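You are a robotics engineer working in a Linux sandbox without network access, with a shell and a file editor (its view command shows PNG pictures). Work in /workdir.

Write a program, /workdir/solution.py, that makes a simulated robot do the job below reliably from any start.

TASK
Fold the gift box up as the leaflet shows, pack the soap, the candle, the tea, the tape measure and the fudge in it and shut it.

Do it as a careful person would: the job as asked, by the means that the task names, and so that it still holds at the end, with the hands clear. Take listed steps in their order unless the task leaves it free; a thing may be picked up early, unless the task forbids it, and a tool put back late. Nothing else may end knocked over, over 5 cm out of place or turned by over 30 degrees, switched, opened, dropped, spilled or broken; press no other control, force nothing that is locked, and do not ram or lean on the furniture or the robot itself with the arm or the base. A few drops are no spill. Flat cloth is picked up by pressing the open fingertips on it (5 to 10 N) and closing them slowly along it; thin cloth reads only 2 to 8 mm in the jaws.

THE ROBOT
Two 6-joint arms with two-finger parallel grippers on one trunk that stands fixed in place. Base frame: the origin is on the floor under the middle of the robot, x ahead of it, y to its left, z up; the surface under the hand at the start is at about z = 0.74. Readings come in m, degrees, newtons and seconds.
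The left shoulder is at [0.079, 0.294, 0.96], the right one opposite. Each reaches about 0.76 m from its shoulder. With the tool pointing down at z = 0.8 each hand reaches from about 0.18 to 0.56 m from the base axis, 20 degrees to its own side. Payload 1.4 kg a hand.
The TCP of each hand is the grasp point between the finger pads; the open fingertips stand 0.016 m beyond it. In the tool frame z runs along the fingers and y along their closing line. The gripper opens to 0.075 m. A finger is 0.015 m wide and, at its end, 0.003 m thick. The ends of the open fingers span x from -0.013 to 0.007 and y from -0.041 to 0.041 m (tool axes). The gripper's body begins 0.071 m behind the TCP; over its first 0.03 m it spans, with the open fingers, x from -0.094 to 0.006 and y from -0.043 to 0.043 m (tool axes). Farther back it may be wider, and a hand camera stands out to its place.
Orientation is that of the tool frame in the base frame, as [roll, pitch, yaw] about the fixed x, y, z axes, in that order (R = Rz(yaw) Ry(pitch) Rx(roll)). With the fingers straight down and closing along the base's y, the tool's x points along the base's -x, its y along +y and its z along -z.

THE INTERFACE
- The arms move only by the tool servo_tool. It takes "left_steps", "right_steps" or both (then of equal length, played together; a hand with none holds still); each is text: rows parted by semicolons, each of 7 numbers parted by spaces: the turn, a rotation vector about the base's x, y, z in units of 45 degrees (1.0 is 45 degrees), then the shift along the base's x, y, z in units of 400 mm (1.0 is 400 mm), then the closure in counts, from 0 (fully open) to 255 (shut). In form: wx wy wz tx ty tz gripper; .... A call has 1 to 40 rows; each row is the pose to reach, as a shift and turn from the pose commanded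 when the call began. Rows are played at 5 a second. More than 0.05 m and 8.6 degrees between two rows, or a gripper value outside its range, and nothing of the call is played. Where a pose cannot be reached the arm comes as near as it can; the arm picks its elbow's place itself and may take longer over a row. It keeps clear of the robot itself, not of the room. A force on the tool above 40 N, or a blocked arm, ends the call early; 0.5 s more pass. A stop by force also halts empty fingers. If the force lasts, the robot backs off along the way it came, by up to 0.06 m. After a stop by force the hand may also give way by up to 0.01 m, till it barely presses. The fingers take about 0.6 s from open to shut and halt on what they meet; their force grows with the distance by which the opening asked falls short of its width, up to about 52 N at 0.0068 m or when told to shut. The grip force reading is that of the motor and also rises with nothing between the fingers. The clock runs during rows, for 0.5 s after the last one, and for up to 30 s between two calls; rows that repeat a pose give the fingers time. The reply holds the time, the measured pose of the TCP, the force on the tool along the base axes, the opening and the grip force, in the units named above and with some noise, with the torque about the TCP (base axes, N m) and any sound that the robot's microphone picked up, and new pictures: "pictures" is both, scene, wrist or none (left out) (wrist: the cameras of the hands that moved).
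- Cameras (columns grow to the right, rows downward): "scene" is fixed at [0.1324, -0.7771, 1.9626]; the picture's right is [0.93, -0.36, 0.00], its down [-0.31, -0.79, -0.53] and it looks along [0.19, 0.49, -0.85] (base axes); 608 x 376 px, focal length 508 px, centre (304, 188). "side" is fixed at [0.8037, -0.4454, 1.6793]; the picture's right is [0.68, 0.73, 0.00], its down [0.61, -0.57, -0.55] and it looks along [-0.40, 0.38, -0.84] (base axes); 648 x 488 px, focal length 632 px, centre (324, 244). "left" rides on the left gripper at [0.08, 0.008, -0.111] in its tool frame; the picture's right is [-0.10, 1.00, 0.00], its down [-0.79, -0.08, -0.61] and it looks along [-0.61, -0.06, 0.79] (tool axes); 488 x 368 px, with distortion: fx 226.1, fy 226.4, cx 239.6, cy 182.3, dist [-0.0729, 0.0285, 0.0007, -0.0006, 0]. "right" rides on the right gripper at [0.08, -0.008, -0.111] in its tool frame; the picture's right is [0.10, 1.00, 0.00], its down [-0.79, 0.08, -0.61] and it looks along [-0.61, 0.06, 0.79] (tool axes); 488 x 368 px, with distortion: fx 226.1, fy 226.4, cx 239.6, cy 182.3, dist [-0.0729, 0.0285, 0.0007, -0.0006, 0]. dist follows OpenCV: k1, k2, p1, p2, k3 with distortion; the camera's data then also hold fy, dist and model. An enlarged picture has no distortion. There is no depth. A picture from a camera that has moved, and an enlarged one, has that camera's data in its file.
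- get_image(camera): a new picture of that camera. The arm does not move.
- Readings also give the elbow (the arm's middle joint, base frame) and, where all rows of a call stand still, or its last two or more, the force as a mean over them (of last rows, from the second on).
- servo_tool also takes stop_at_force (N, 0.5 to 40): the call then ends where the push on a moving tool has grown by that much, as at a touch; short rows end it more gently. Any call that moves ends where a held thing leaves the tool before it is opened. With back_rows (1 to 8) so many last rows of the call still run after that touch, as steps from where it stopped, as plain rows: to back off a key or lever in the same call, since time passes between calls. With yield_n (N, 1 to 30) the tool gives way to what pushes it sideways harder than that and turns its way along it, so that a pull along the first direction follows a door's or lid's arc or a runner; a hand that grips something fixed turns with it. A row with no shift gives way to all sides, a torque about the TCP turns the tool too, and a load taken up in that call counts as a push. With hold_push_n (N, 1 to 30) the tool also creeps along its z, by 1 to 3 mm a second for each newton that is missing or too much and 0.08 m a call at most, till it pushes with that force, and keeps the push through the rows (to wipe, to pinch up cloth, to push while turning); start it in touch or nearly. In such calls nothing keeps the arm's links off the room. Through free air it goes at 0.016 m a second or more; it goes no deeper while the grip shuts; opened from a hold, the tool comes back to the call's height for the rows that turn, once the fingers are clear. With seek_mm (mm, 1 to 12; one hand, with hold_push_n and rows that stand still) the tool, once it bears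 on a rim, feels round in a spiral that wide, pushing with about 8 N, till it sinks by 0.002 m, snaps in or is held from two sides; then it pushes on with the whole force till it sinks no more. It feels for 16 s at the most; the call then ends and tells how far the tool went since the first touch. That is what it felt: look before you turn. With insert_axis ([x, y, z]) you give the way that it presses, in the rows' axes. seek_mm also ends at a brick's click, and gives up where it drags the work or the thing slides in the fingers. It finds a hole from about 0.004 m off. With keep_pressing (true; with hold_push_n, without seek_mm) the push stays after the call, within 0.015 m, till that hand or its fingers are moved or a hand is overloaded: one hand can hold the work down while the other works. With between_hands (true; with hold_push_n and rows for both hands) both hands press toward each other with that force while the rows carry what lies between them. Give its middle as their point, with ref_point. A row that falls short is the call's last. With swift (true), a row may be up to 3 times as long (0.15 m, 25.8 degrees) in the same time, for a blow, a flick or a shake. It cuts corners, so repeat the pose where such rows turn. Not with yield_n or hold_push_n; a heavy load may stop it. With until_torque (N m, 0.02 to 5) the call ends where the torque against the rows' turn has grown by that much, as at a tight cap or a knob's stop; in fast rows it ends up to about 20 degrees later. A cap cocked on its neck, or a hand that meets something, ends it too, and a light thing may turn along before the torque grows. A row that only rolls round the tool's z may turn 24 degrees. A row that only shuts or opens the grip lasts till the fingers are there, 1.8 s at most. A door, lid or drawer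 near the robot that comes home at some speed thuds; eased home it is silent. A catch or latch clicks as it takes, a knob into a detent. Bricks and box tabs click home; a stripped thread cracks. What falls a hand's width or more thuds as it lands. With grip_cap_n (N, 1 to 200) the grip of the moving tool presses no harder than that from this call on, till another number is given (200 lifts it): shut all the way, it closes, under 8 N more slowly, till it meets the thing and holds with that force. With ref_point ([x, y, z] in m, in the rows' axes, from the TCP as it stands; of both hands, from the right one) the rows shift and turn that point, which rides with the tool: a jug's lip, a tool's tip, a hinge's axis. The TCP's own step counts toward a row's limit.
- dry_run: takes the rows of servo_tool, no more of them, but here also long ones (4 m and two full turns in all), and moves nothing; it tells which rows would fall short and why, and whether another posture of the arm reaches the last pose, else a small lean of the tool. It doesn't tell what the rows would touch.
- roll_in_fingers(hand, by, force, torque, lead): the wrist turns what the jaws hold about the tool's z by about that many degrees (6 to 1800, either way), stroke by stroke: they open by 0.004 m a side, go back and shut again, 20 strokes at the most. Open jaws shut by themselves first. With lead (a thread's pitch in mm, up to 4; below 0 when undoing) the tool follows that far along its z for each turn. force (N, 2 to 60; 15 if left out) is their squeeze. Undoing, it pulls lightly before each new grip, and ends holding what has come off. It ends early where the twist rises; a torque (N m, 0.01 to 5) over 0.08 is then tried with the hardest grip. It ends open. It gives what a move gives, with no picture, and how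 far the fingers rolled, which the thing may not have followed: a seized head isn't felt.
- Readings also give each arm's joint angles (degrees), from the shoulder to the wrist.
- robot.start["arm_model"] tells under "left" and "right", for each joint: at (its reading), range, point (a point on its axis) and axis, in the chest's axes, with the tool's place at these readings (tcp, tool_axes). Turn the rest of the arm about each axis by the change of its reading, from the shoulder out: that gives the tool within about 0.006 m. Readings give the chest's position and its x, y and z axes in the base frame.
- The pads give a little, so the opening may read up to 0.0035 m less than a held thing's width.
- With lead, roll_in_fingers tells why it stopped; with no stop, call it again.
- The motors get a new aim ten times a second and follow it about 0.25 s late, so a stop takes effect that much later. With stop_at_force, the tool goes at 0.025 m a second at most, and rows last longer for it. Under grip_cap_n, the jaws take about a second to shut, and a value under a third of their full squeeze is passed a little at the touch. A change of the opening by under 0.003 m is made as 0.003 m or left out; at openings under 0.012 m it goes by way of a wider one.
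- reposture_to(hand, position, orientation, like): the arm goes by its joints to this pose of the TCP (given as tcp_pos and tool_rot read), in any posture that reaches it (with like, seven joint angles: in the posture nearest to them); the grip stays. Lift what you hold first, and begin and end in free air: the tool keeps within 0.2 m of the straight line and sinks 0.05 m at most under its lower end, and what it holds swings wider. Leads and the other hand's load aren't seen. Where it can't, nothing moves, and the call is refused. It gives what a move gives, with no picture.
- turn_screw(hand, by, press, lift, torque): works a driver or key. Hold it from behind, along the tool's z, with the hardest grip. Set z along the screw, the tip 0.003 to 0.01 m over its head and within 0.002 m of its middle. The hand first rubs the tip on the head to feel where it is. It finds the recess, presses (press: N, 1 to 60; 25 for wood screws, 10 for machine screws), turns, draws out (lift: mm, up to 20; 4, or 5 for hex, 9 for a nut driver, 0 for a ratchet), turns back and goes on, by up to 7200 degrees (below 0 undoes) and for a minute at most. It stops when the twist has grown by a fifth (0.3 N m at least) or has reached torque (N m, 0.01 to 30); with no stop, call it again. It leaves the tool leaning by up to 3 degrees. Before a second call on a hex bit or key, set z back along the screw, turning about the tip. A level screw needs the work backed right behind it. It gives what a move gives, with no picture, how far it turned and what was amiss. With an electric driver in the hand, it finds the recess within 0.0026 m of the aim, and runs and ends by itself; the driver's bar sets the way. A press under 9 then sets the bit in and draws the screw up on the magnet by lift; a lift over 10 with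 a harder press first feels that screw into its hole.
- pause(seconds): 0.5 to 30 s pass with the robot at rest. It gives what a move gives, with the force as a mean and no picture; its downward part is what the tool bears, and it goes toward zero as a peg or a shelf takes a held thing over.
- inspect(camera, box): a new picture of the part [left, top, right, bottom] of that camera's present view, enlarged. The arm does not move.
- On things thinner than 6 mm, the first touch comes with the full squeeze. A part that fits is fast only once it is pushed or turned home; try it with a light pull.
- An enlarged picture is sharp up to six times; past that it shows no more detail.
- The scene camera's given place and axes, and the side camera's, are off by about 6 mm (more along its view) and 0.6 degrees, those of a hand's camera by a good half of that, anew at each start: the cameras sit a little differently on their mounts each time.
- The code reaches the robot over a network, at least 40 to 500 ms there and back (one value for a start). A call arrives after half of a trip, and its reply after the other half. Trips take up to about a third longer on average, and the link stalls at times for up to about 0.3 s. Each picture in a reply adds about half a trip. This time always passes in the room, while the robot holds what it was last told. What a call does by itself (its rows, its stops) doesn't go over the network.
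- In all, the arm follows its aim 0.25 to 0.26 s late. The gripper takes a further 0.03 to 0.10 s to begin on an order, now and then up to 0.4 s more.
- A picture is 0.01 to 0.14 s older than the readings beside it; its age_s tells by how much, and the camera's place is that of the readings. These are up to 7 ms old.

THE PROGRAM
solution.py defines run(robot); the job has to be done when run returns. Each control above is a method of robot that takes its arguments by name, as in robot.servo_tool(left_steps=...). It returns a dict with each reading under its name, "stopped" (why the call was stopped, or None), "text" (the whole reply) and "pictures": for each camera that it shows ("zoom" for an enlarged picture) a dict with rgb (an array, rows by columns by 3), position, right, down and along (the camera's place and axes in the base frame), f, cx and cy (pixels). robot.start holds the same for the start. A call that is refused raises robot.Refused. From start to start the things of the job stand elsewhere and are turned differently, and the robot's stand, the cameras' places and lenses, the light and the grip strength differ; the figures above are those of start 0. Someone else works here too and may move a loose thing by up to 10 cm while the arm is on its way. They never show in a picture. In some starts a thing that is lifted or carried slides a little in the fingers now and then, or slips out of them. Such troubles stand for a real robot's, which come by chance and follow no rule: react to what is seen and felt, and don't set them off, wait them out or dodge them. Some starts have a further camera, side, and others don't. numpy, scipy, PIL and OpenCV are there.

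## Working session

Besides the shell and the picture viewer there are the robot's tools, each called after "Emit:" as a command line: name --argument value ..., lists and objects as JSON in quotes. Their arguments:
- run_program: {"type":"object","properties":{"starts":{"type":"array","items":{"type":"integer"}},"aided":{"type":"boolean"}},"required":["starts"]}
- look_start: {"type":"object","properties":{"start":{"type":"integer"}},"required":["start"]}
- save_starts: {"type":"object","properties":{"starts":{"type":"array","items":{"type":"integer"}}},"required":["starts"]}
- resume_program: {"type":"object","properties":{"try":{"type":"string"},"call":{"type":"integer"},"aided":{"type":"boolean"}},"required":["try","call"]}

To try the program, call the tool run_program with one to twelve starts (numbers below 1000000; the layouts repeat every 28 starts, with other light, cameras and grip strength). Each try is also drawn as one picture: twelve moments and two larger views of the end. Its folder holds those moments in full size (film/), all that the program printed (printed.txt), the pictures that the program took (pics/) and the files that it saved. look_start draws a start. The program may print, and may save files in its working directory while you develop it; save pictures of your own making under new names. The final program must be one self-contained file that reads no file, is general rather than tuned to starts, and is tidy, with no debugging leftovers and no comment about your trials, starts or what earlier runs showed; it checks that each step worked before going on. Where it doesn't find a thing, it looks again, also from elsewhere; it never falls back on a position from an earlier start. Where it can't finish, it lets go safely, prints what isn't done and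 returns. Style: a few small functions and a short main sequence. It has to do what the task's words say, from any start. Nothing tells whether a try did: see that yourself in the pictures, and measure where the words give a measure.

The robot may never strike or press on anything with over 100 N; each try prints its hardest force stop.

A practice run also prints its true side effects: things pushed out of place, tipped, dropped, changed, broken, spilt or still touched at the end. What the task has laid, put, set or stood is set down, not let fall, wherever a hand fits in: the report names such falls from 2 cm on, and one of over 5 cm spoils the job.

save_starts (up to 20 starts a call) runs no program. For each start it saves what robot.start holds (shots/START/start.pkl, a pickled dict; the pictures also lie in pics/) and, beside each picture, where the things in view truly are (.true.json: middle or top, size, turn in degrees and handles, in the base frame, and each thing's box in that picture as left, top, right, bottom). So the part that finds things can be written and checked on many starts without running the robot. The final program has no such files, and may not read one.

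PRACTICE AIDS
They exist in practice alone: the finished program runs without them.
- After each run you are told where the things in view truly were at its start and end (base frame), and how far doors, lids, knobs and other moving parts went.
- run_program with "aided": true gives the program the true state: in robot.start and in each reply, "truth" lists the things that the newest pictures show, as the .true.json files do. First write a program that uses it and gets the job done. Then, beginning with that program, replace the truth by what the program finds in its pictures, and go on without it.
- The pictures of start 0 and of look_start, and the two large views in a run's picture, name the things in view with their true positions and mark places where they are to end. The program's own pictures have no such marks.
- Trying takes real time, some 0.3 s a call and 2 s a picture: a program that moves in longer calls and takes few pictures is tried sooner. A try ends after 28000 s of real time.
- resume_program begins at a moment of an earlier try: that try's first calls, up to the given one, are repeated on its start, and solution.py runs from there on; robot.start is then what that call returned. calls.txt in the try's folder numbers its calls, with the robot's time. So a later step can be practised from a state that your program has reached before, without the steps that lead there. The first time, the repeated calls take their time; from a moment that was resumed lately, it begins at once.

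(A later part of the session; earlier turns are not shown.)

Emit:
run_program --starts '[0,1,2,3,5,7,8,9,10,12]' --aided true

```text
start 0: the program ran to its end; ended at 29 s after 14 calls; force stops 0; side effects: none; picture: runs/074_start0/film.png
truly, at the start (base frame, m): gift box middle [0.37, 0.001, 0.741], turned -175.0 degrees; soap middle [0.335, 0.28, 0.75], turned -122.0 degrees; gift box inside top [0.371, -0.001, 0.743], turned -175.0 degrees; candle middle [0.581, 0.314, 0.75], turned -38.0 degrees; tea middle [0.545, 0.156, 0.75], turned 18.0 degrees; tape measure middle [0.319, -0.452, 0.749], turned 124.0 degrees; fudge middle [0.574, -0.197, 0.75], turned -90.0 degrees; gift box inner wall middle [0.355, 0.171, 0.741], turned to 0.0 degrees (shut 90.0, open 0.0); gift box wall top middle [0.357, 0.144, 0.741], turned to -0.0 degrees (shut 90.0, open 0.0); gift box front wall middle [0.36, 0.116, 0.741], turned to -0.0 degrees (shut 90.0, open 0.0); gift box right front ear middle [0.249, 0.107, 0.741], turned to -0.0 degrees (shut 90.0, open 0.0); gift box left front ear middle [0.47, 0.128, 0.741], turned to -0.0 degrees (shut 90.0, open 0.0); gift box lid flap middle [0.401, -0.332, 0.741], turned to 0.0 degrees (shut 90.0, open 0.0); gift box right side middle [0.26, -0.01, 0.741], turned to 0.0 degrees (shut 90.0, open 0.0); gift box right lid wing middle [0.291, -0.238, 0.741], turned to 0.0 degrees (shut 90.0, open 0.0); gift box left side middle [0.481, 0.011, 0.741], turned to 0.0 degrees (shut 90.0, open 0.0)
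truly, at the end (base frame, m): gift box middle [0.37, 0.001, 0.741], turned -175.0 degrees; soap middle [0.335, 0.28, 0.75], turned -122.0 degrees; gift box inside top [0.371, -0.001, 0.743], turned -175.0 degrees; candle middle [0.581, 0.314, 0.75], turned -38.0 degrees; tea middle [0.545, 0.156, 0.75], turned 18.0 degrees; tape measure middle [0.319, -0.452, 0.749], turned 124.0 degrees; fudge middle [0.574, -0.197, 0.75], turned -90.0 degrees; gift box inner wall middle [0.355, 0.171, 0.741], turned to 0.0 degrees (shut 90.0, open 0.0); gift box right front ear middle [0.249, 0.107, 0.741], turned to -0.0 degrees (shut 90.0, open 0.0); gift box wall top middle [0.357, 0.144, 0.741], turned to -0.0 degrees (shut 90.0, open 0.0); gift box front wall middle [0.36, 0.116, 0.741], turned to -0.0 degrees (shut 90.0, open 0.0); gift box left front ear middle [0.47, 0.128, 0.741], turned to -0.0 degrees (shut 90.0, open 0.0); gift box right side middle [0.26, -0.01, 0.741], turned to 0.0 degrees (shut 90.0, open 0.0); gift box left side middle [0.481, 0.011, 0.741], turned to 0.0 degrees (shut 90.0, open 0.0); gift box right back ear middle [0.27, -0.125, 0.741], turned to 0.0 degrees (shut 90.0, open 0.0); gift box back wall middle [0.381, -0.115, 0.741], turned to -0.0 degrees (shut 90.0, open 0.0)
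truly, parts that move: gift box inner wall turns from 90 (shut) to 0 (open) degrees: 0 at the start, 0 to 0 on the way, 0 at the end; gift box wall top turns from 90 (shut) to 0 (open) degrees: -0 at the start, -0 to -0 on the way, -0 at the end; gift box front wall turns from 90 (shut) to 0 (open) degrees: -0 at the start, -0 to -0 on the way, -0 at the end; gift box right front ear turns from 90 (shut) to 0 (open) degrees: -0 at the start, -0 to -0 on the way, -0 at the end; gift box left front ear turns from 90 (shut) to 0 (open) degrees: -0 at the start, -0 to -0 on the way, -0 at the end; gift box lid flap turns from 90 (shut) to 0 (open) degrees: 0 at the start, 0 to 0 on the way, 0 at the end; gift box right side turns from 90 (shut) to 0 (open) degrees: 0 at the start, 0 to 0 on the way, 0 at the end; gift box right lid wing turns from 90 (shut) to 0 (open) degrees: 0 at the start, 0 to 0 on the way, 0 at the end

start 1: the program ran to its end; ended at 859 s after 359 calls; force stops 0; side effects: none; picture: runs/074_start1/film.png
truly, at the start (base frame, m): gift box middle [0.38, 0.093, 0.741], turned 156.0 degrees; soap middle [0.312, 0.461, 0.75], turned 132.0 degrees; gift box inside top [0.379, 0.091, 0.743], turned 156.0 degrees; candle middle [0.427, 0.374, 0.75], turned 95.0 degrees; tea middle [0.545, 0.331, 0.75], turned 177.0 degrees; tape measure middle [0.326, -0.393, 0.749], turned -90.0 degrees; fudge middle [0.54, -0.351, 0.75], turned 144.0 degrees; gift box right side middle [0.279, 0.138, 0.741], turned to 0.0 degrees (shut 90.0, open 0.0); gift box right front ear middle [0.326, 0.245, 0.741], turned to -0.0 degrees (shut 90.0, open 0.0); gift box right back ear middle [0.232, 0.032, 0.741], turned to 0.0 degrees (shut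 90.0, open 0.0); gift box front wall middle [0.427, 0.199, 0.741], turned to -0.0 degrees (shut 90.0, open 0.0); gift box wall top middle [0.439, 0.225, 0.741], turned to -0.0 degrees (shut 90.0, open 0.0); gift box inner wall middle [0.45, 0.25, 0.741], turned to 0.0 degrees (shut 90.0, open 0.0); gift box back wall middle [0.333, -0.013, 0.741], turned to -0.0 degrees (shut 90.0, open 0.0); gift box left side middle [0.482, 0.048, 0.741], turned to 0.0 degrees (shut 90.0, open 0.0); gift box left front ear middle [0.529, 0.155, 0.741], turned to -0.0 degrees (shut 90.0, open 0.0)
truly, at the end (base frame, m): gift box middle [0.374, 0.017, 0.742], turned -179.0 degrees; soap middle [0.262, 0.556, 0.75], turned -120.0 degrees; gift box inside top [0.374, 0.016, 0.743], turned -179.0 degrees; candle middle [0.353, 0.557, 0.75], turned -168.0 degrees; tea middle [0.46, 0.561, 0.75], turned -149.0 degrees; tape measure middle [0.275, -0.553, 0.749], turned -59.0 degrees; fudge middle [0.385, -0.556, 0.75], turned 151.0 degrees; gift box inner wall middle [0.371, 0.189, 0.745], turned to 7.1 degrees (shut 90.0, open 0.0); gift box wall top middle [0.372, 0.161, 0.742], turned to 0.5 degrees (shut 90.0, open 0.0); gift box front wall middle [0.372, 0.133, 0.742], turned to 0.0 degrees (shut 90.0, open 0.0); gift box left front ear middle [0.433, 0.107, 0.77], turned to 87.6 degrees (shut 90.0, open 0.0); gift box right front ear middle [0.312, 0.105, 0.769], turned to 89.0 degrees (shut 90.0, open 0.0); gift box left side middle [0.463, 0.018, 0.766], turned to 82.0 degrees (shut 90.0, open 0.0); gift box right side middle [0.284, 0.016, 0.766], turned to 83.1 degrees (shut 90.0, open 0.0); gift box right back ear middle [0.313, -0.071, 0.769], turned to 90.8 degrees (shut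 90.0, open 0.0); gift box left back ear middle [0.437, -0.072, 0.77], turned to 87.0 degrees (shut 90.0, open 0.0)
truly, parts that move: gift box right side turns from 90 (shut) to 0 (open) degrees: 0 at the start, 0 to 147 on the way, 83.1 at the end; gift box right front ear turns from 90 (shut) to 0 (open) degrees: -0 at the start, -28 to 160.8 on the way, 89 at the end; gift box right back ear turns from 90 (shut) to 0 (open) degrees: 0 at the start, -28 to 164 on the way, 90.8 at the end; gift box front wall turns from 90 (shut) to 0 (open) degrees: -0 at the start, -9.1 to 1.5 on the way, 0 at the end; gift box wall top turns from 90 (shut) to 0 (open) degrees: -0 at the start, -0.1 to 3.5 on the way, 0.5 at the end; gift box inner wall turns from 90 (shut) to 0 (open) degrees: 0 at the start, -0.1 to 7.1 on the way, 7.1 at the end; gift box back wall turns from 90 (shut) to 0 (open) degrees: -0 at the start, -7.2 to 2 on the way, -0.1 at the end; gift box left side turns from 90 (shut) to 0 (open) degrees: 0 at the start, 0 to 144.6 on the way, 82 at the end

start 2: the program ran to its end; ended at 612 s after 261 calls; force stops 7, the hardest at 40 N; side effects: none; picture: runs/074_start2/film.png
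truly, at the start (base frame, m): gift box middle [0.548, 0.108, 0.741], turned 154.0 degrees; soap middle [0.561, 0.434, 0.75], turned -79.0 degrees; gift box inside top [0.547, 0.107, 0.743], turned 154.0 degrees; candle middle [0.529, 0.333, 0.75], turned -179.0 degrees; tea middle [0.461, 0.45, 0.75], turned 66.0 degrees; tape measure middle [0.502, -0.271, 0.749], turned -123.0 degrees; fudge middle [0.723, -0.326, 0.75], turned 108.0 degrees; gift box lid flap middle [0.402, -0.192, 0.741], turned to 0.0 degrees (shut 90.0, open 0.0); gift box right front ear middle [0.5, 0.262, 0.741], turned to -0.0 degrees (shut 90.0, open 0.0); gift box lid middle [0.448, -0.096, 0.741], turned to 0.0 degrees (shut 90.0, open 0.0)
truly, at the end (base frame, m): gift box middle [0.503, -0.008, 0.742], turned -173.0 degrees; soap middle [0.503, 0.553, 0.75], turned -171.0 degrees; gift box inside top [0.503, -0.01, 0.743], turned -173.0 degrees; candle middle [0.455, 0.465, 0.75], turned -11.0 degrees; tea middle [0.408, 0.55, 0.75], turned 29.0 degrees; tape measure middle [0.401, -0.561, 0.749], turned -120.0 degrees; fudge middle [0.513, -0.562, 0.75], turned 174.0 degrees; gift box front wall middle [0.488, 0.107, 0.741], turned to 0.0 degrees (shut 90.0, open 0.0); gift box wall top middle [0.484, 0.135, 0.742], turned to 0.7 degrees (shut 90.0, open 0.0); gift box right lid wing middle [0.432, -0.25, 0.742], turned to 1.1 degrees (shut 90.0, open 0.0); gift box lid middle [0.532, -0.233, 0.741], turned to 0.1 degrees (shut 90.0, open 0.0); gift box inner wall middle [0.481, 0.162, 0.742], turned to -0.0 degrees (shut 90.0, open 0.0); gift box left front ear middle [0.598, 0.123, 0.742], turned to 0.2 degrees (shut 90.0, open 0.0); gift box right back ear middle [0.42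, -0.135, 0.763], turned to 0.1 degrees (shut 90.0, open 0.0); gift box right front ear middle [0.39, 0.096, 0.763], turned to 0.3 degrees (shut 90.0, open 0.0); gift box back wall middle [0.518, -0.123, 0.742], turned to -0.1 degrees (shut 90.0, open 0.0)
truly, parts that move: gift box lid flap turns from 90 (shut) to 0 (open) degrees: 0 at the start, 0 to 0.6 on the way, 0.6 at the end; gift box right front ear turns from 90 (shut) to 0 (open) degrees: -0 at the start, -0 to 0.4 on the way, 0.3 at the end; gift box lid turns from 90 (shut) to 0 (open) degrees: 0 at the start, -0.3 to 0.2 on the way, 0.1 at the end; gift box right side turns from 90 (shut) to 0 (open) degrees: 0 at the start, 0 to 121.1 on the way, 61.6 at the end; gift box right lid wing turns from 90 (shut) to 0 (open) degrees: 0 at the start, 0 to 1.1 on the way, 1.1 at the end; gift box left lid wing turns from 90 (shut) to 0 (open) degrees: 0 at the start, 0 to 1 on the way, 1 at the end; gift box right back ear turns from 90 (shut) to 0 (open) degrees: 0 at the start, 0 to 0.2 on the way, 0.1 at the end; gift box front wall turns from 90 (shut) to 0 (open) degrees: -0 at the start, -0 to 0.5 on the way, 0 at the end

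start 3: the program ran to its end; ended at 805 s after 322 calls; force stops 2, the hardest at 40 N; side effects: gift box back is still touched; gift box lid is still touched; picture: runs/074_start3/film.png
truly, at the start (base frame, m): gift box middle [0.401, 0.141, 0.741], turned -175.0 degrees; soap middle [0.341, 0.383, 0.75], turned 49.0 degrees; gift box inside top [0.402, 0.14, 0.743], turned -175.0 degrees; candle middle [0.473, 0.549, 0.75], turned -160.0 degrees; tea middle [0.447, 0.423, 0.75], turned 102.0 degrees; tape measure middle [0.409, -0.384, 0.749], turned 166.0 degrees; fudge middle [0.347, -0.302, 0.75], turned 177.0 degrees; gift box inner wall middle [0.388, 0.313, 0.741], turned to 0.0 degrees (shut 90.0, open 0.0); gift box wall top middle [0.39, 0.285, 0.741], turned to -0.0 degrees (shut 90.0, open 0.0); gift box front wall middle [0.392, 0.257, 0.741], turned to -0.0 degrees (shut 90.0, open 0.0); gift box right front ear middle [0.281, 0.25, 0.741], turned to -0.0 degrees (shut 90.0, open 0.0); gift box left front ear middle [0.503, 0.267, 0.741], turned to -0.0 degrees (shut 90.0, open 0.0); gift box right side middle [0.291, 0.133, 0.741], turned to 0.0 degrees (shut 90.0, open 0.0); gift box left side middle [0.512, 0.15, 0.741], turned to 0.0 degrees (shut 90.0, open 0.0); gift box lid flap middle [0.428, -0.191, 0.741], turned to 0.0 degrees (shut 90.0, open 0.0); gift box back wall middle [0.411, 0.026, 0.741], turned to -0.0 degrees (shut 90.0, open 0.0)
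truly, at the end (base frame, m): gift box middle [0.419, 0.127, 0.742], turned -172.0 degrees; soap middle [0.398, 0.491, 0.75], turned 30.0 degrees; gift box inside top [0.42, 0.125, 0.743], turned -172.0 degrees; candle middle [0.473, 0.549, 0.75], turned -160.0 degrees; tea middle [0.325, 0.55, 0.75], turned 59.0 degrees; tape measure middle [0.308, -0.505, 0.749], turned -29.0 degrees; fudge middle [0.412, -0.505, 0.75], turned 149.0 degrees; gift box left front ear middle [0.467, 0.225, 0.77], turned to 84.5 degrees (shut 90.0, open 0.0); gift box back wall middle [0.436, 0.012, 0.742], turned to -0.3 degrees (shut 90.0, open 0.0); gift box lid middle [0.452, -0.098, 0.741], turned to 0.3 degrees (shut 90.0, open 0.0); gift box left back ear middle [0.526, 0.025, 0.766], turned to -2.1 degrees (shut 90.0, open 0.0); gift box front wall middle [0.403, 0.242, 0.742], turned to 1.1 degrees (shut 90.0, open 0.0); gift box left lid wing middle [0.552, -0.087, 0.742], turned to 0.2 degrees (shut 90.0, open 0.0); gift box left side middle [0.508, 0.139, 0.766], turned to 82.3 degrees (shut 90.0, open 0.0); gift box wall top middle [0.399, 0.269, 0.742], turned to 0.0 degrees (shut 90.0, open 0.0); gift box right front ear middle [0.347, 0.206, 0.769], turned to 89.6 degrees (shut 90.0, open 0.0)
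truly, parts that move: gift box inner wall turns from 90 (shut) to 0 (open) degrees: 0 at the start, 0 to 0 on the way, -0 at the end; gift box wall top turns from 90 (shut) to 0 (open) degrees: -0 at the start, -0.1 to -0 on the way, 0 at the end; gift box front wall turns from 90 (shut) to 0 (open) degrees: -0 at the start, -0 to 1.8 on the way, 1.1 at the end; gift box right front ear turns from 90 (shut) to 0 (open) degrees: -0 at the start, -24.3 to 160.4 on the way, 89.6 at the end; gift box left front ear turns from 90 (shut) to 0 (open) degrees: -0 at the start, -15.3 to 142.9 on the way, 84.5 at the end; gift box right side turns from 90 (shut) to 0 (open) degrees: 0 at the start, 0 to 147.3 on the way, 83.9 at the end; gift box left side turns from 90 (shut) to 0 (open) degrees: 0 at the start, 0 to 143.7 on the way, 82.3 at the end; gift box lid flap turns from 90 (shut) to 0 (open) degrees: 0 at the start, 0 to 0 on the way, 0 at the end

start 5: the program ran to its end; ended at 365 s after 191 calls; force stops 0; side effects: none; picture: runs/074_start5/film.png
truly, at the start (base frame, m): gift box middle [0.519, -0.098, 0.741], turned -17.0 degrees; soap middle [0.387, 0.142, 0.75], turned -124.0 degrees; gift box inside top [0.52, -0.096, 0.743], turned -17.0 degrees; candle middle [0.553, 0.358, 0.75], turned 23.0 degrees; tea middle [0.772, 0.263, 0.75], turned -95.0 degrees; tape measure middle [0.445, -0.361, 0.749], turned 173.0 degrees; fudge middle [0.471, -0.449, 0.75], turned -72.0 degrees; gift box left front ear middle [0.379, -0.178, 0.741], turned to -0.0 degrees (shut 90.0, open 0.0); gift box left side middle [0.413, -0.066, 0.741], turned to 0.0 degrees (shut 90.0, open 0.0); gift box front wall middle [0.486, -0.209, 0.741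], turned to -0.0 degrees (shut 90.0, open 0.0); gift box wall top middle [0.478, -0.236, 0.741], turned to -0.0 degrees (shut 90.0, open 0.0); gift box inner wall middle [0.47, -0.262, 0.741], turned to 0.0 degrees (shut 90.0, open 0.0); gift box left back ear middle [0.446, 0.045, 0.741], turned to 0.0 degrees (shut 90.0, open 0.0); gift box right front ear middle [0.592, -0.242, 0.741], turned to -0.0 degrees (shut 90.0, open 0.0); gift box back wall middle [0.553, 0.014, 0.741], turned to -0.0 degrees (shut 90.0, open 0.0); gift box right side middle [0.626, -0.13, 0.741], turned to 0.0 degrees (shut 90.0, open 0.0)
truly, at the end (base frame, m): gift box middle [0.519, -0.098, 0.741], turned -17.0 degrees; soap middle [0.445, 0.559, 0.75], turned -151.0 degrees; gift box inside top [0.52, -0.096, 0.743], turned -17.0 degrees; candle middle [0.354, 0.558, 0.75], turned -38.0 degrees; tea middle [0.75, 0.268, 0.764], turned -97.0 degrees; tape measure middle [0.451, -0.551, 0.749], turned -32.0 degrees; fudge middle [0.361, -0.553, 0.75], turned -30.0 degrees; gift box lid flap middle [0.615, 0.222, 0.741], turned to 0.0 degrees (shut 90.0, open 0.0); gift box right lid wing middle [0.682, 0.094, 0.741], turned to 0.0 degrees (shut 90.0, open 0.0); gift box lid middle [0.584, 0.12, 0.741], turned to 0.0 degrees (shut 90.0, open 0.0); gift box left lid wing middle [0.489, 0.152, 0.741], turned to 0.0 degrees (shut 90.0, open 0.0); gift box right back ear middle [0.659, -0.019, 0.741], turned to 0.0 degrees (shut 90.0, open 0.0); gift box back wall middle [0.553, 0.014, 0.741], turned to -0.0 degrees (shut 90.0, open 0.0); gift box left back ear middle [0.446, 0.045, 0.741], turned to 0.0 degrees (shut 90.0, open 0.0); leaflet middle [0.873, -0.048, 0.873], turned -89.0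 degrees; gift box right side middle [0.626, -0.13, 0.741], turned to 0.0 degrees (shut 90.0, open 0.0)
truly, parts that move: gift box left front ear turns from 90 (shut) to 0 (open) degrees: -0 at the start, -0 to -0 on the way, -0 at the end; gift box left side turns from 90 (shut) to 0 (open) degrees: 0 at the start, 0 to 0 on the way, 0 at the end; gift box front wall turns from 90 (shut) to 0 (open) degrees: -0 at the start, -0 to -0 on the way, -0 at the end; gift box wall top turns from 90 (shut) to 0 (open) degrees: -0 at the start, -0 to -0 on the way, -0 at the end; gift box inner wall turns from 90 (shut) to 0 (open) degrees: 0 at the start, 0 to 0 on the way, 0 at the end; gift box left back ear turns from 90 (shut) to 0 (open) degrees: 0 at the start, 0 to 0 on the way, 0 at the end; gift box right front ear turns from 90 (shut) to 0 (open) degrees: -0 at the start, -0 to -0 on the way, -0 at the end; gift box back wall turns from 90 (shut) to 0 (open) degrees: -0 at the start, -0 to -0 on the way, -0 at the end

start 7: the program ran to its end; ended at 120 s after 52 calls; force stops 1, the hardest at 40 N; side effects: none; picture: runs/074_start7/film.png
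truly, at the start (base frame, m): gift box middle [0.442, 0.101, 0.741], turned -4.0 degrees; soap middle [0.36, 0.45, 0.75], turned 153.0 degrees; gift box inside top [0.443, 0.103, 0.743], turned -4.0 degrees; candle middle [0.269, 0.243, 0.75], turned -145.0 degrees; tea middle [0.62, 0.418, 0.75], turned 2.0 degrees; tape measure middle [0.436, -0.398, 0.749], turned 7.0 degrees; fudge middle [0.495, -0.316, 0.75], turned -62.0 degrees; gift box left back ear middle [0.341, 0.225, 0.741], turned to 0.0 degrees (shut 90.0, open 0.0); gift box left side middle [0.332, 0.11, 0.741], turned to 0.0 degrees (shut 90.0, open 0.0); gift box back wall middle [0.452, 0.217, 0.741], turned to -0.0 degrees (shut 90.0, open 0.0); gift box left lid wing middle [0.36, 0.339, 0.741], turned to 0.0 degrees (shut 90.0, open 0.0); gift box lid middle [0.46, 0.327, 0.741], turned to 0.0 degrees (shut 90.0, open 0.0); gift box left front ear middle [0.323, -0.008, 0.741], turned to -0.0 degrees (shut 90.0, open 0.0); gift box right back ear middle [0.562, 0.208, 0.741], turned to 0.0 degrees (shut 90.0, open 0.0); gift box front wall middle [0.433, -0.015, 0.741], turned to -0.0 degrees (shut 90.0, open 0.0); gift box right side middle [0.553, 0.092, 0.741], turned to 0.0 degrees (shut 90.0, open 0.0)
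truly, at the end (base frame, m): gift box middle [0.442, 0.101, 0.741], turned -4.0 degrees; soap middle [0.275, 0.562, 0.75], turned -119.0 degrees; gift box inside top [0.443, 0.103, 0.743], turned -4.0 degrees; candle middle [0.269, 0.243, 0.75], turned -145.0 degrees; tea middle [0.62, 0.418, 0.75], turned 2.0 degrees; tape measure middle [0.436, -0.398, 0.749], turned 7.0 degrees; fudge middle [0.495, -0.316, 0.75], turned -62.0 degrees; gift box lid flap middle [0.468, 0.434, 0.741], turned to 0.0 degrees (shut 90.0, open 0.0); gift box left lid wing middle [0.36, 0.339, 0.741], turned to 0.0 degrees (shut 90.0, open 0.0)
truly, parts that move: gift box left back ear turns from 90 (shut) to 0 (open) degrees: 0 at the start, 0 to 0 on the way, 0 at the end; gift box left side turns from 90 (shut) to 0 (open) degrees: 0 at the start, 0 to 0 on the way, 0 at the end; gift box back wall turns from 90 (shut) to 0 (open) degrees: -0 at the start, -0 to -0 on the way, -0 at the end; gift box left lid wing turns from 90 (shut) to 0 (open) degrees: 0 at the start, 0 to 0 on the way, 0 at the end; gift box lid turns from 90 (shut) to 0 (open) degrees: 0 at the start, 0 to 0 on the way, 0 at the end; gift box left front ear turns from 90 (shut) to 0 (open) degrees: -0 at the start, -0 to -0 on the way, -0 at the end; gift box right back ear turns from 90 (shut) to 0 (open) degrees: 0 at the start, 0 to 0 on the way, 0 at the end; gift box front wall turns from 90 (shut) to 0 (open) degrees: -0 at the start, -0 to -0 on the way, -0 at the end

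start 8: the program ran to its end; ended at 821 s after 341 calls; force stops 0; side effects: none; picture: runs/074_start8/film.png
truly, at the start (base frame, m): gift box middle [0.424, 0.001, 0.741], turned -173.0 degrees; soap middle [0.319, 0.248, 0.75], turned 177.0 degrees; gift box inside top [0.424, -0.001, 0.743], turned -173.0 degrees; candle middle [0.412, 0.268, 0.75], turned 73.0 degrees; tea middle [0.542, 0.242, 0.75], turned -84.0 degrees; tape measure middle [0.35, -0.38, 0.749], turned 42.0 degrees; fudge middle [0.391, -0.501, 0.75], turned 57.0 degrees; gift box right lid wing middle [0.353, -0.241, 0.741], turned to 0.0 degrees (shut 90.0, open 0.0); gift box right back ear middle [0.329, -0.128, 0.741], turned to 0.0 degrees (shut 90.0, open 0.0); gift box lid middle [0.453, -0.224, 0.741], turned to 0.0 degrees (shut 90.0, open 0.0); gift box back wall middle [0.439, -0.114, 0.741], turned to -0.0 degrees (shut 90.0, open 0.0); gift box right side middle [0.313, -0.013, 0.741], turned to 0.0 degrees (shut 90.0, open 0.0); gift box lid flap middle [0.467, -0.33, 0.741], turned to 0.0 degrees (shut 90.0, open 0.0); gift box left lid wing middle [0.554, -0.214, 0.741], turned to 0.0 degrees (shut 90.0, open 0.0); gift box left back ear middle [0.549, -0.099, 0.741], turned to 0.0 degrees (shut 90.0, open 0.0); gift box left side middle [0.534, 0.016, 0.741], turned to 0.0 degrees (shut 90.0, open 0.0)
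truly, at the end (base frame, m): gift box middle [0.414, 0.018, 0.742], turned -171.0 degrees; soap middle [0.416, 0.56, 0.75], turned -149.0 degrees; gift box inside top [0.414, 0.016, 0.743], turned -171.0 degrees; candle middle [0.308, 0.561, 0.75], turned -15.0 degrees; tea middle [0.522, 0.566, 0.75], turned 49.0 degrees; tape measure middle [0.469, -0.55, 0.749], turned 150.0 degrees; fudge middle [0.391, -0.501, 0.75], turned 57.0 degrees; gift box wall top middle [0.392, 0.16, 0.742], turned to 0.6 degrees (shut 90.0, open 0.0); gift box inner wall middle [0.388, 0.187, 0.745], turned to 6.4 degrees (shut 90.0, open 0.0); gift box front wall middle [0.396, 0.133, 0.742], turned to -0.0 degrees (shut 90.0, open 0.0); gift box left front ear middle [0.46, 0.116, 0.769], turned to 86.8 degrees (shut 90.0, open 0.0); gift box right front ear middle [0.34, 0.096, 0.77], turned to 89.0 degrees (shut 90.0, open 0.0); gift box left side middle [0.502, 0.031, 0.766], turned to 83.2 degrees (shut 90.0, open 0.0); gift box right side middle [0.325, 0.004, 0.766], turned to 81.9 degrees (shut 90.0, open 0.0); gift box right back ear middle [0.365, -0.079, 0.77], turned to 90.4 degrees (shut 90.0, open 0.0); gift box left back ear middle [0.489, -0.062, 0.769], turned to 86.1 degrees (shut 90.0, open 0.0)
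truly, parts that move: gift box right lid wing turns from 90 (shut) to 0 (open) degrees: 0 at the start, 0 to 0.1 on the way, 0.1 at the end; gift box right back ear turns from 90 (shut) to 0 (open) degrees: 0 at the start, -18.8 to 163.1 on the way, 90.4 at the end; gift box lid turns from 90 (shut) to 0 (open) degrees: 0 at the start, 0 to 5.8 on the way, -0 at the end; gift box back wall turns from 90 (shut) to 0 (open) degrees: -0 at the start, -7.4 to 0.2 on the way, 0 at the end; gift box right side turns from 90 (shut) to 0 (open) degrees: 0 at the start, 0 to 145 on the way, 81.9 at the end; gift box lid flap turns from 90 (shut) to 0 (open) degrees: 0 at the start, 0 to 0 on the way, 0 at the end; gift box left lid wing turns from 90 (shut) to 0 (open) degrees: 0 at the start, 0 to 0.2 on the way, 0.2 at the end; gift box left back ear turns from 90 (shut) to 0 (open) degrees: 0 at the start, -23.5 to 153.9 on the way, 86.1 at the end

start 9: the program ran to its end; ended at 744 s after 342 calls; force stops 1, the hardest at 40 N; side effects: gift box back is still touched; gift box lid is still touched; picture: runs/074_start9/film.png
truly, at the start (base frame, m): gift box middle [0.444, 0.094, 0.741], turned -162.0 degrees; soap middle [0.428, 0.338, 0.75], turned -156.0 degrees; gift box inside top [0.445, 0.092, 0.743], turned -162.0 degrees; candle middle [0.647, 0.34, 0.75], turned -106.0 degrees; tea middle [0.467, 0.443, 0.75], turned -174.0 degrees; tape measure middle [0.32, -0.241, 0.749], turned -99.0 degrees; fudge middle [0.573, -0.307, 0.75], turned 162.0 degrees; gift box right back ear middle [0.375, -0.051, 0.741], turned to 0.0 degrees (shut 90.0, open 0.0); gift box right side middle [0.339, 0.059, 0.741], turned to 0.0 degrees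 (shut 90.0, open 0.0); gift box right lid wing middle [0.42, -0.157, 0.741], turned to 0.0 degrees (shut 90.0, open 0.0); gift box right front ear middle [0.302, 0.17, 0.741], turned to -0.0 degrees (shut 90.0, open 0.0); gift box back wall middle [0.481, -0.017, 0.741], turned to -0.0 degrees (shut 90.0, open 0.0); gift box lid middle [0.515, -0.122, 0.741], turned to 0.0 degrees (shut 90.0, open 0.0); gift box front wall middle [0.408, 0.204, 0.741], turned to -0.0 degrees (shut 90.0, open 0.0); gift box wall top middle [0.399, 0.231, 0.741], turned to -0.0 degrees (shut 90.0, open 0.0); gift box inner wall middle [0.391, 0.257, 0.741], turned to 0.0 degrees (shut 90.0, open 0.0)
truly, at the end (base frame, m): gift box middle [0.401, 0.131, 0.742], turned -161.0 degrees; soap middle [0.346, 0.461, 0.75], turned -151.0 degrees; gift box inside top [0.401, 0.129, 0.743], turned -161.0 degrees; candle middle [0.426, 0.551, 0.75], turned -140.0 degrees; tea middle [0.322, 0.552, 0.75], turned -120.0 degrees; tape measure middle [0.411, -0.561, 0.749], turned -30.0 degrees; fudge middle [0.311, -0.565, 0.75], turned 120.0 degrees; gift box left front ear middle [0.432, 0.238, 0.772], turned to 82.6 degrees (shut 90.0, open 0.0); gift box lid middle [0.474, -0.084, 0.741], turned to 0.1 degrees (shut 90.0, open 0.0); gift box back wall middle [0.438, 0.021, 0.741], turned to -0.1 degrees (shut 90.0, open 0.0); gift box left back ear middle [0.525, 0.051, 0.765], turned to 0.4 degrees (shut 90.0, open 0.0); gift box left side middle [0.488, 0.16, 0.766], turned to 76.8 degrees (shut 90.0, open 0.0); gift box left lid wing middle [0.571, -0.055, 0.742], turned to 0.3 degrees (shut 90.0, open 0.0); gift box front wall middle [0.363, 0.241, 0.742], turned to 0.8 degrees (shut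 90.0, open 0.0); gift box wall top middle [0.354, 0.267, 0.742], turned to 0.3 degrees (shut 90.0, open 0.0); gift box right back ear middle [0.349, -0.009, 0.765], turned to -9.4 degrees (shut 90.0, open 0.0)
truly, parts that move: gift box right back ear turns from 90 (shut) to 0 (open) degrees: 0 at the start, -27.2 to 0.1 on the way, -9.4 at the end; gift box right side turns from 90 (shut) to 0 (open) degrees: 0 at the start, 0 to 146.2 on the way, 84.1 at the end; gift box right lid wing turns from 90 (shut) to 0 (open) degrees: 0 at the start, 0 to 0.1 on the way, 0.1 at the end; gift box right front ear turns from 90 (shut) to 0 (open) degrees: -0 at the start, -27.2 to 160.3 on the way, 89 at the end; gift box back wall turns from 90 (shut) to 0 (open) degrees: -0 at the start, -7.9 to 0.2 on the way, -0.1 at the end; gift box lid turns from 90 (shut) to 0 (open) degrees: 0 at the start, 0 to 6.3 on the way, 0.1 at the end; gift box front wall turns from 90 (shut) to 0 (open) degrees: -0 at the start, -0 to 1.7 on the way, 0.8 at the end; gift box wall top turns from 90 (shut) to 0 (open) degrees: -0 at the start, -0 to 0.3 on the way, 0.3 at the end

start 10: the program ran to its end; ended at 60 s after 25 calls; force stops 0; side effects: none; picture: runs/074_start10/film.png
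truly, at the start (base frame, m): gift box middle [0.531, 0.075, 0.741], turned 153.0 degrees; soap middle [0.416, 0.338, 0.75], turned 52.0 degrees; gift box inside top [0.53, 0.073, 0.743], turned 153.0 degrees; candle middle [0.667, 0.327, 0.75], turned -81.0 degrees; tea middle [0.563, 0.348, 0.75], turned -1.0 degrees; tape measure middle [0.517, -0.313, 0.749], turned -168.0 degrees; fudge middle [0.736, -0.309, 0.75], turned 160.0 degrees; gift box right lid wing middle [0.335, -0.083, 0.741], turned to 0.0 degrees (shut 90.0, open 0.0); gift box lid middle [0.426, -0.127, 0.741], turned to 0.0 degrees (shut 90.0, open 0.0); gift box right side middle [0.432, 0.126, 0.741], turned to 0.0 degrees (shut 90.0, open 0.0); gift box lid flap middle [0.377, -0.221, 0.741], turned to 0.0 degrees (shut 90.0, open 0.0); gift box right front ear middle [0.486, 0.23, 0.741], turned to -0.0 degrees (shut 90.0, open 0.0); gift box right back ear middle [0.379, 0.023, 0.741], turned to 0.0 degrees (shut 90.0, open 0.0); gift box back wall middle [0.477, -0.028, 0.741], turned to -0.0 degrees (shut 90.0, open 0.0); gift box left lid wing middle [0.514, -0.176, 0.741], turned to 0.0 degrees (shut 90.0, open 0.0); gift box front wall middle [0.584, 0.178, 0.741], turned to -0.0 degrees (shut 90.0, open 0.0)
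truly, at the end (base frame, m): gift box middle [0.531, 0.075, 0.741], turned 153.0 degrees; soap middle [0.416, 0.338, 0.75], turned 52.0 degrees; gift box inside top [0.53, 0.073, 0.743], turned 153.0 degrees; candle middle [0.667, 0.327, 0.75], turned -81.0 degrees; tea middle [0.563, 0.348, 0.75], turned -1.0 degrees; tape measure middle [0.517, -0.313, 0.749], turned -168.0 degrees; fudge middle [0.736, -0.309, 0.75], turned 160.0 degrees; gift box lid flap middle [0.377, -0.221, 0.741], turned to 0.0 degrees (shut 90.0, open 0.0); gift box right lid wing middle [0.335, -0.083, 0.741], turned to 0.0 degrees (shut 90.0, open 0.0); gift box lid middle [0.426, -0.127, 0.741], turned to 0.0 degrees (shut 90.0, open 0.0); gift box left lid wing middle [0.514, -0.176, 0.741], turned to 0.0 degrees (shut 90.0, open 0.0); gift box right back ear middle [0.379, 0.023, 0.741], turned to 0.0 degrees (shut 90.0, open 0.0); gift box back wall middle [0.477, -0.028, 0.741], turned to -0.0 degrees (shut 90.0, open 0.0)
truly, parts that move: gift box right lid wing turns from 90 (shut) to 0 (open) degrees: 0 at the start, 0 to 0 on the way, 0 at the end; gift box lid turns from 90 (shut) to 0 (open) degrees: 0 at the start, 0 to 0 on the way, 0 at the end; gift box right side turns from 90 (shut) to 0 (open) degrees: 0 at the start, 0 to 0 on the way, 0 at the end; gift box lid flap turns from 90 (shut) to 0 (open) degrees: 0 at the start, 0 to 0 on the way, 0 at the end; gift box right front ear turns from 90 (shut) to 0 (open) degrees: -0 at the start, -0 to -0 on the way, -0 at the end; gift box right back ear turns from 90 (shut) to 0 (open) degrees: 0 at the start, 0 to 0 on the way, 0 at the end; gift box back wall turns from 90 (shut) to 0 (open) degrees: -0 at the start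, -0 to -0 on the way, -0 at the end; gift box left lid wing turns from 90 (shut) to 0 (open) degrees: 0 at the start, 0 to 0 on the way, 0 at the end

start 12: the program ran to its end; ended at 726 s after 341 calls; force stops 0; side effects: none; picture: runs/074_start12/film.png
truly, at the start (base frame, m): gift box middle [0.378, 0.173, 0.741], turned 176.0 degrees; soap middle [0.385, 0.411, 0.75], turned -7.0 degrees; gift box inside top [0.378, 0.171, 0.743], turned 176.0 degrees; candle middle [0.35, 0.537, 0.75], turned -155.0 degrees; tea middle [0.618, 0.366, 0.75], turned -90.0 degrees; tape measure middle [0.419, -0.335, 0.749], turned 119.0 degrees; fudge middle [0.597, -0.349, 0.75], turned 56.0 degrees; gift box right front ear middle [0.276, 0.299, 0.741], turned to -0.0 degrees (shut 90.0, open 0.0); gift box right lid wing middle [0.26, -0.049, 0.741], turned to 0.0 degrees (shut 90.0, open 0.0); gift box right back ear middle [0.258, 0.066, 0.741], turned to 0.0 degrees (shut 90.0, open 0.0); gift box front wall middle [0.386, 0.289, 0.741], turned to -0.0 degrees (shut 90.0, open 0.0); gift box wall top middle [0.388, 0.317, 0.741], turned to -0.0 degrees (shut 90.0, open 0.0); gift box inner wall middle [0.39, 0.344, 0.741], turned to 0.0 degrees (shut 90.0, open 0.0); gift box lid middle [0.361, -0.054, 0.741], turned to 0.0 degrees (shut 90.0, open 0.0); gift box back wall middle [0.369, 0.057, 0.741], turned to -0.0 degrees (shut 90.0, open 0.0); gift box right side middle [0.267, 0.181, 0.741], turned to 0.0 degrees (shut 90.0, open 0.0)
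truly, at the end (base frame, m): gift box middle [0.388, 0.197, 0.741], turned 155.0 degrees; soap middle [0.444, 0.55, 0.75], turned 28.0 degrees; gift box inside top [0.387, 0.195, 0.743], turned 155.0 degrees; candle middle [0.35, 0.537, 0.75], turned -155.0 degrees; tea middle [0.291, 0.462, 0.75], turned -122.0 degrees; tape measure middle [0.371, -0.505, 0.749], turned -32.0 degrees; fudge middle [0.272, -0.507, 0.75], turned -91.0 degrees; gift box right side middle [0.3, 0.238, 0.763], turned to 63.1 degrees (shut 90.0, open 0.0); gift box right front ear middle [0.35, 0.345, 0.763], turned to 0.3 degrees (shut 90.0, open 0.0); gift box right back ear middle [0.25, 0.134, 0.763], turned to 0.3 degrees (shut 90.0, open 0.0); gift box front wall middle [0.437, 0.302, 0.742], turned to 0.4 degrees (shut 90.0, open 0.0); gift box back wall middle [0.338, 0.092, 0.742], turned to 0.0 degrees (shut 90.0, open 0.0); gift box left side middle [0.47, 0.158, 0.766], turned to 79.3 degrees (shut 90.0, open 0.0); gift box wall top middle [0.449, 0.327, 0.742], turned to -0.0 degrees (shut 90.0, open 0.0); gift box inner wall middle [0.461, 0.352, 0.742], turned to 0.0 degrees (shut 90.0, open 0.0); gift box left front ear middle [0.521, 0.264, 0.765], turned to -1.0 degrees (shut 90.0, open 0.0)
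truly, parts that move: gift box right front ear turns from 90 (shut) to 0 (open) degrees: -0 at the start, -0 to 0.3 on the way, 0.3 at the end; gift box right lid wing turns from 90 (shut) to 0 (open) degrees: 0 at the start, 0 to 0.1 on the way, 0.1 at the end; gift box right back ear turns from 90 (shut) to 0 (open) degrees: 0 at the start, 0 to 0.4 on the way, 0.3 at the end; gift box front wall turns from 90 (shut) to 0 (open) degrees: -0 at the start, -0 to 0.5 on the way, 0.4 at the end; gift box wall top turns from 90 (shut) to 0 (open) degrees: -0 at the start, -0 to -0 on the way, -0 at the end; gift box inner wall turns from 90 (shut) to 0 (open) degrees: 0 at the start, 0 to 0 on the way, 0 at the end; gift box lid turns from 90 (shut) to 0 (open) degrees: 0 at the start, -0.2 to 0 on the way, -0.1 at the end; gift box back wall turns from 90 (shut) to 0 (open) degrees: -0 at the start, -0 to 0.2 on the way, 0 at the end
```

```bash
cd /workdir; cat > tmp/sum.sh <<'E'
#!/bin/bash
for d in $(ls -d /workdir/runs/$1*); do f=$d/out.txt
echo "${d##*/}: $(grep CHECKPOINT $f | awk '{printf "%s@%s ", $2, $3}') stops $(grep -c 'LIMIT' $f) wrong $(grep -c 'BOXWRONG' $f)/$(grep -c '!' $f)/$(grep -c UNSURE $f) of $(grep -c 'look moved' $f) | $(grep 'TROUBLE\|Error' $f | tail -1 | cut -c1-90)"; done
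E
chmod +x tmp/sum.sh; tmp/sum.sh 074
```

```text
074_start0:  stops 0 wrong 0/0/0 of 0 | TROUBLE a move fell short
074_start1: survey@39 clear@113 sides@276 ears@343  stops 0 wrong 0/0/0 of 25 | TypeError: can't multiply sequence by non-int of type 'numpy.bool'
074_start10:  stops 0 wrong 0/0/0 of 0 | TROUBLE a move fell short
074_start12: survey@38 clear@108  stops 0 wrong 0/3/0 of 23 | TROUBLE the RS does not stay up
074_start2: survey@38 clear@120  stops 7 wrong 2/2/2 of 14 | TROUBLE found no place for the box that suits the next step
074_start3: survey@38 clear@93 sides@272  stops 2 wrong 0/6/2 of 24 | TROUBLE the ear LFE does not stay in
074_start5: survey@38  stops 0 wrong 0/0/0 of 0 | TROUBLE the tea is out of reach
074_start7: survey@38  stops 1 wrong 0/0/0 of 0 | TROUBLE stopped in row 10 (right hand): the force on the tool passed its limit at 40 N (th
074_start8: survey@38 clear@102 sides@251 ears@324  stops 0 wrong 0/2/0 of 25 | TypeError: can't multiply sequence by non-int of type 'numpy.bool'
074_start9: survey@39 clear@109 sides@292  stops 1 wrong 0/3/1 of 24 | TROUBLE the ear LFE does not stay in
```

```bash
cd /workdir && tail -3 runs/074_start0/out.txt | cut -c1-220;  tail -3 runs/074_start10/out.txt | cut -c1-220; echo; tail -6 runs/074_start7/out.txt | cut -c1-200; echo; grep -A3 '^draw' runs/074_start5/out.txt | grep -v sees | head -16| cut -c1-130; tail -6 runs/074_start1/out.txt | cut -c1-150
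```

```text
  cal left 141 1 [   0.3736    0.0069 -173.7435] wob [-0.3 -0.3 -0.3 -0.2 -0.5  0.2]
  NOTE 14 left hand out of reach, approached as far as the arm can: row 14 (row 14: the arm would meet the robot's body; short by 0.021 m and 2.0 degrees)
TROUBLE a move fell short
  tips [0.28  0.2   1.084 0.2  ] 0.6043438492374602
  NOTE 25 right hand out of reach, approached as far as the arm can: row 12 (row 12: the arm would meet the robot's body; short by 0.026 m and 5.0 degrees)
TROUBLE a move fell short

  sees 0.99
[50 113s] soap moved -2,-1,-0 err 3,-4,0 z 750
park tape measure right 9.5 276,-530
  NOTE 52 the right forearm leant on something, up to 12 N [0.4, -0.3, -0.3] [0.2, 1.0, 0.4]
  NOTE 52 stopped in row 10 (right hand): LIMIT at 40 N  [0.4, -0.3, -0.3] [0.2, 1.0, 0.4]
TROUBLE stopped in row 10 (right hand): the force on the tool passed its limit at 40 N (the readings are from after the stop); the commanded pose is now the measured one

draw tea score 6.4 -76,25,0 0.002666666666666667 56 -50
[94 206s] tea moved 0,0,2 err 2,2,-0 z 750
[98 215s] on top  | l 147,421,25 d 6,4,5 F -2,-0,5 w 0.0 f 45
--
draw tea score 6.1 -76,25,0 0.002666666666666667 56 -50
[106 225s] tea moved 1,0,0 err 2,2,0 z 750
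[110 234s] on top  | l 144,419,24 d 3,2,4 F 0,1,3 w 0.0 f 40
--
draw tea score 6.9 -76,25,0 0.002666666666666667 56 -50
[118 243s] tea moved -0,-0,0 err 2,2,-1 z 750
[122 252s] on top  | l 147,419,26 d 7,0,6 F -0,1,5 w 0.0 f 44
--
draw tea score 8.0 -76,25,0 0.002666666666666667 56 -50
[130 262s] tea moved 0,1,-0 err 2,2,-1 z 750
[134 271s] on top  | l 144,421,25 d 7,2,5 F -0,-0,4 w 0.0 f 45
--
                               ~~~~~~~~~~~^^^^^
  File "solution.py", line 1523, in front_steps
    rows = front.rolling(np.eye(4))[::-1] + front.lifting(np.eye(4)) * (job.angles['FW'] <= 30)
                                            ~~~~~~~~~~~~~~~~~~~~~~~~~^~~~~~~~~~~~~~~~~~~~~~~~~~
TypeError: can't multiply sequence by non-int of type 'numpy.bool'
```

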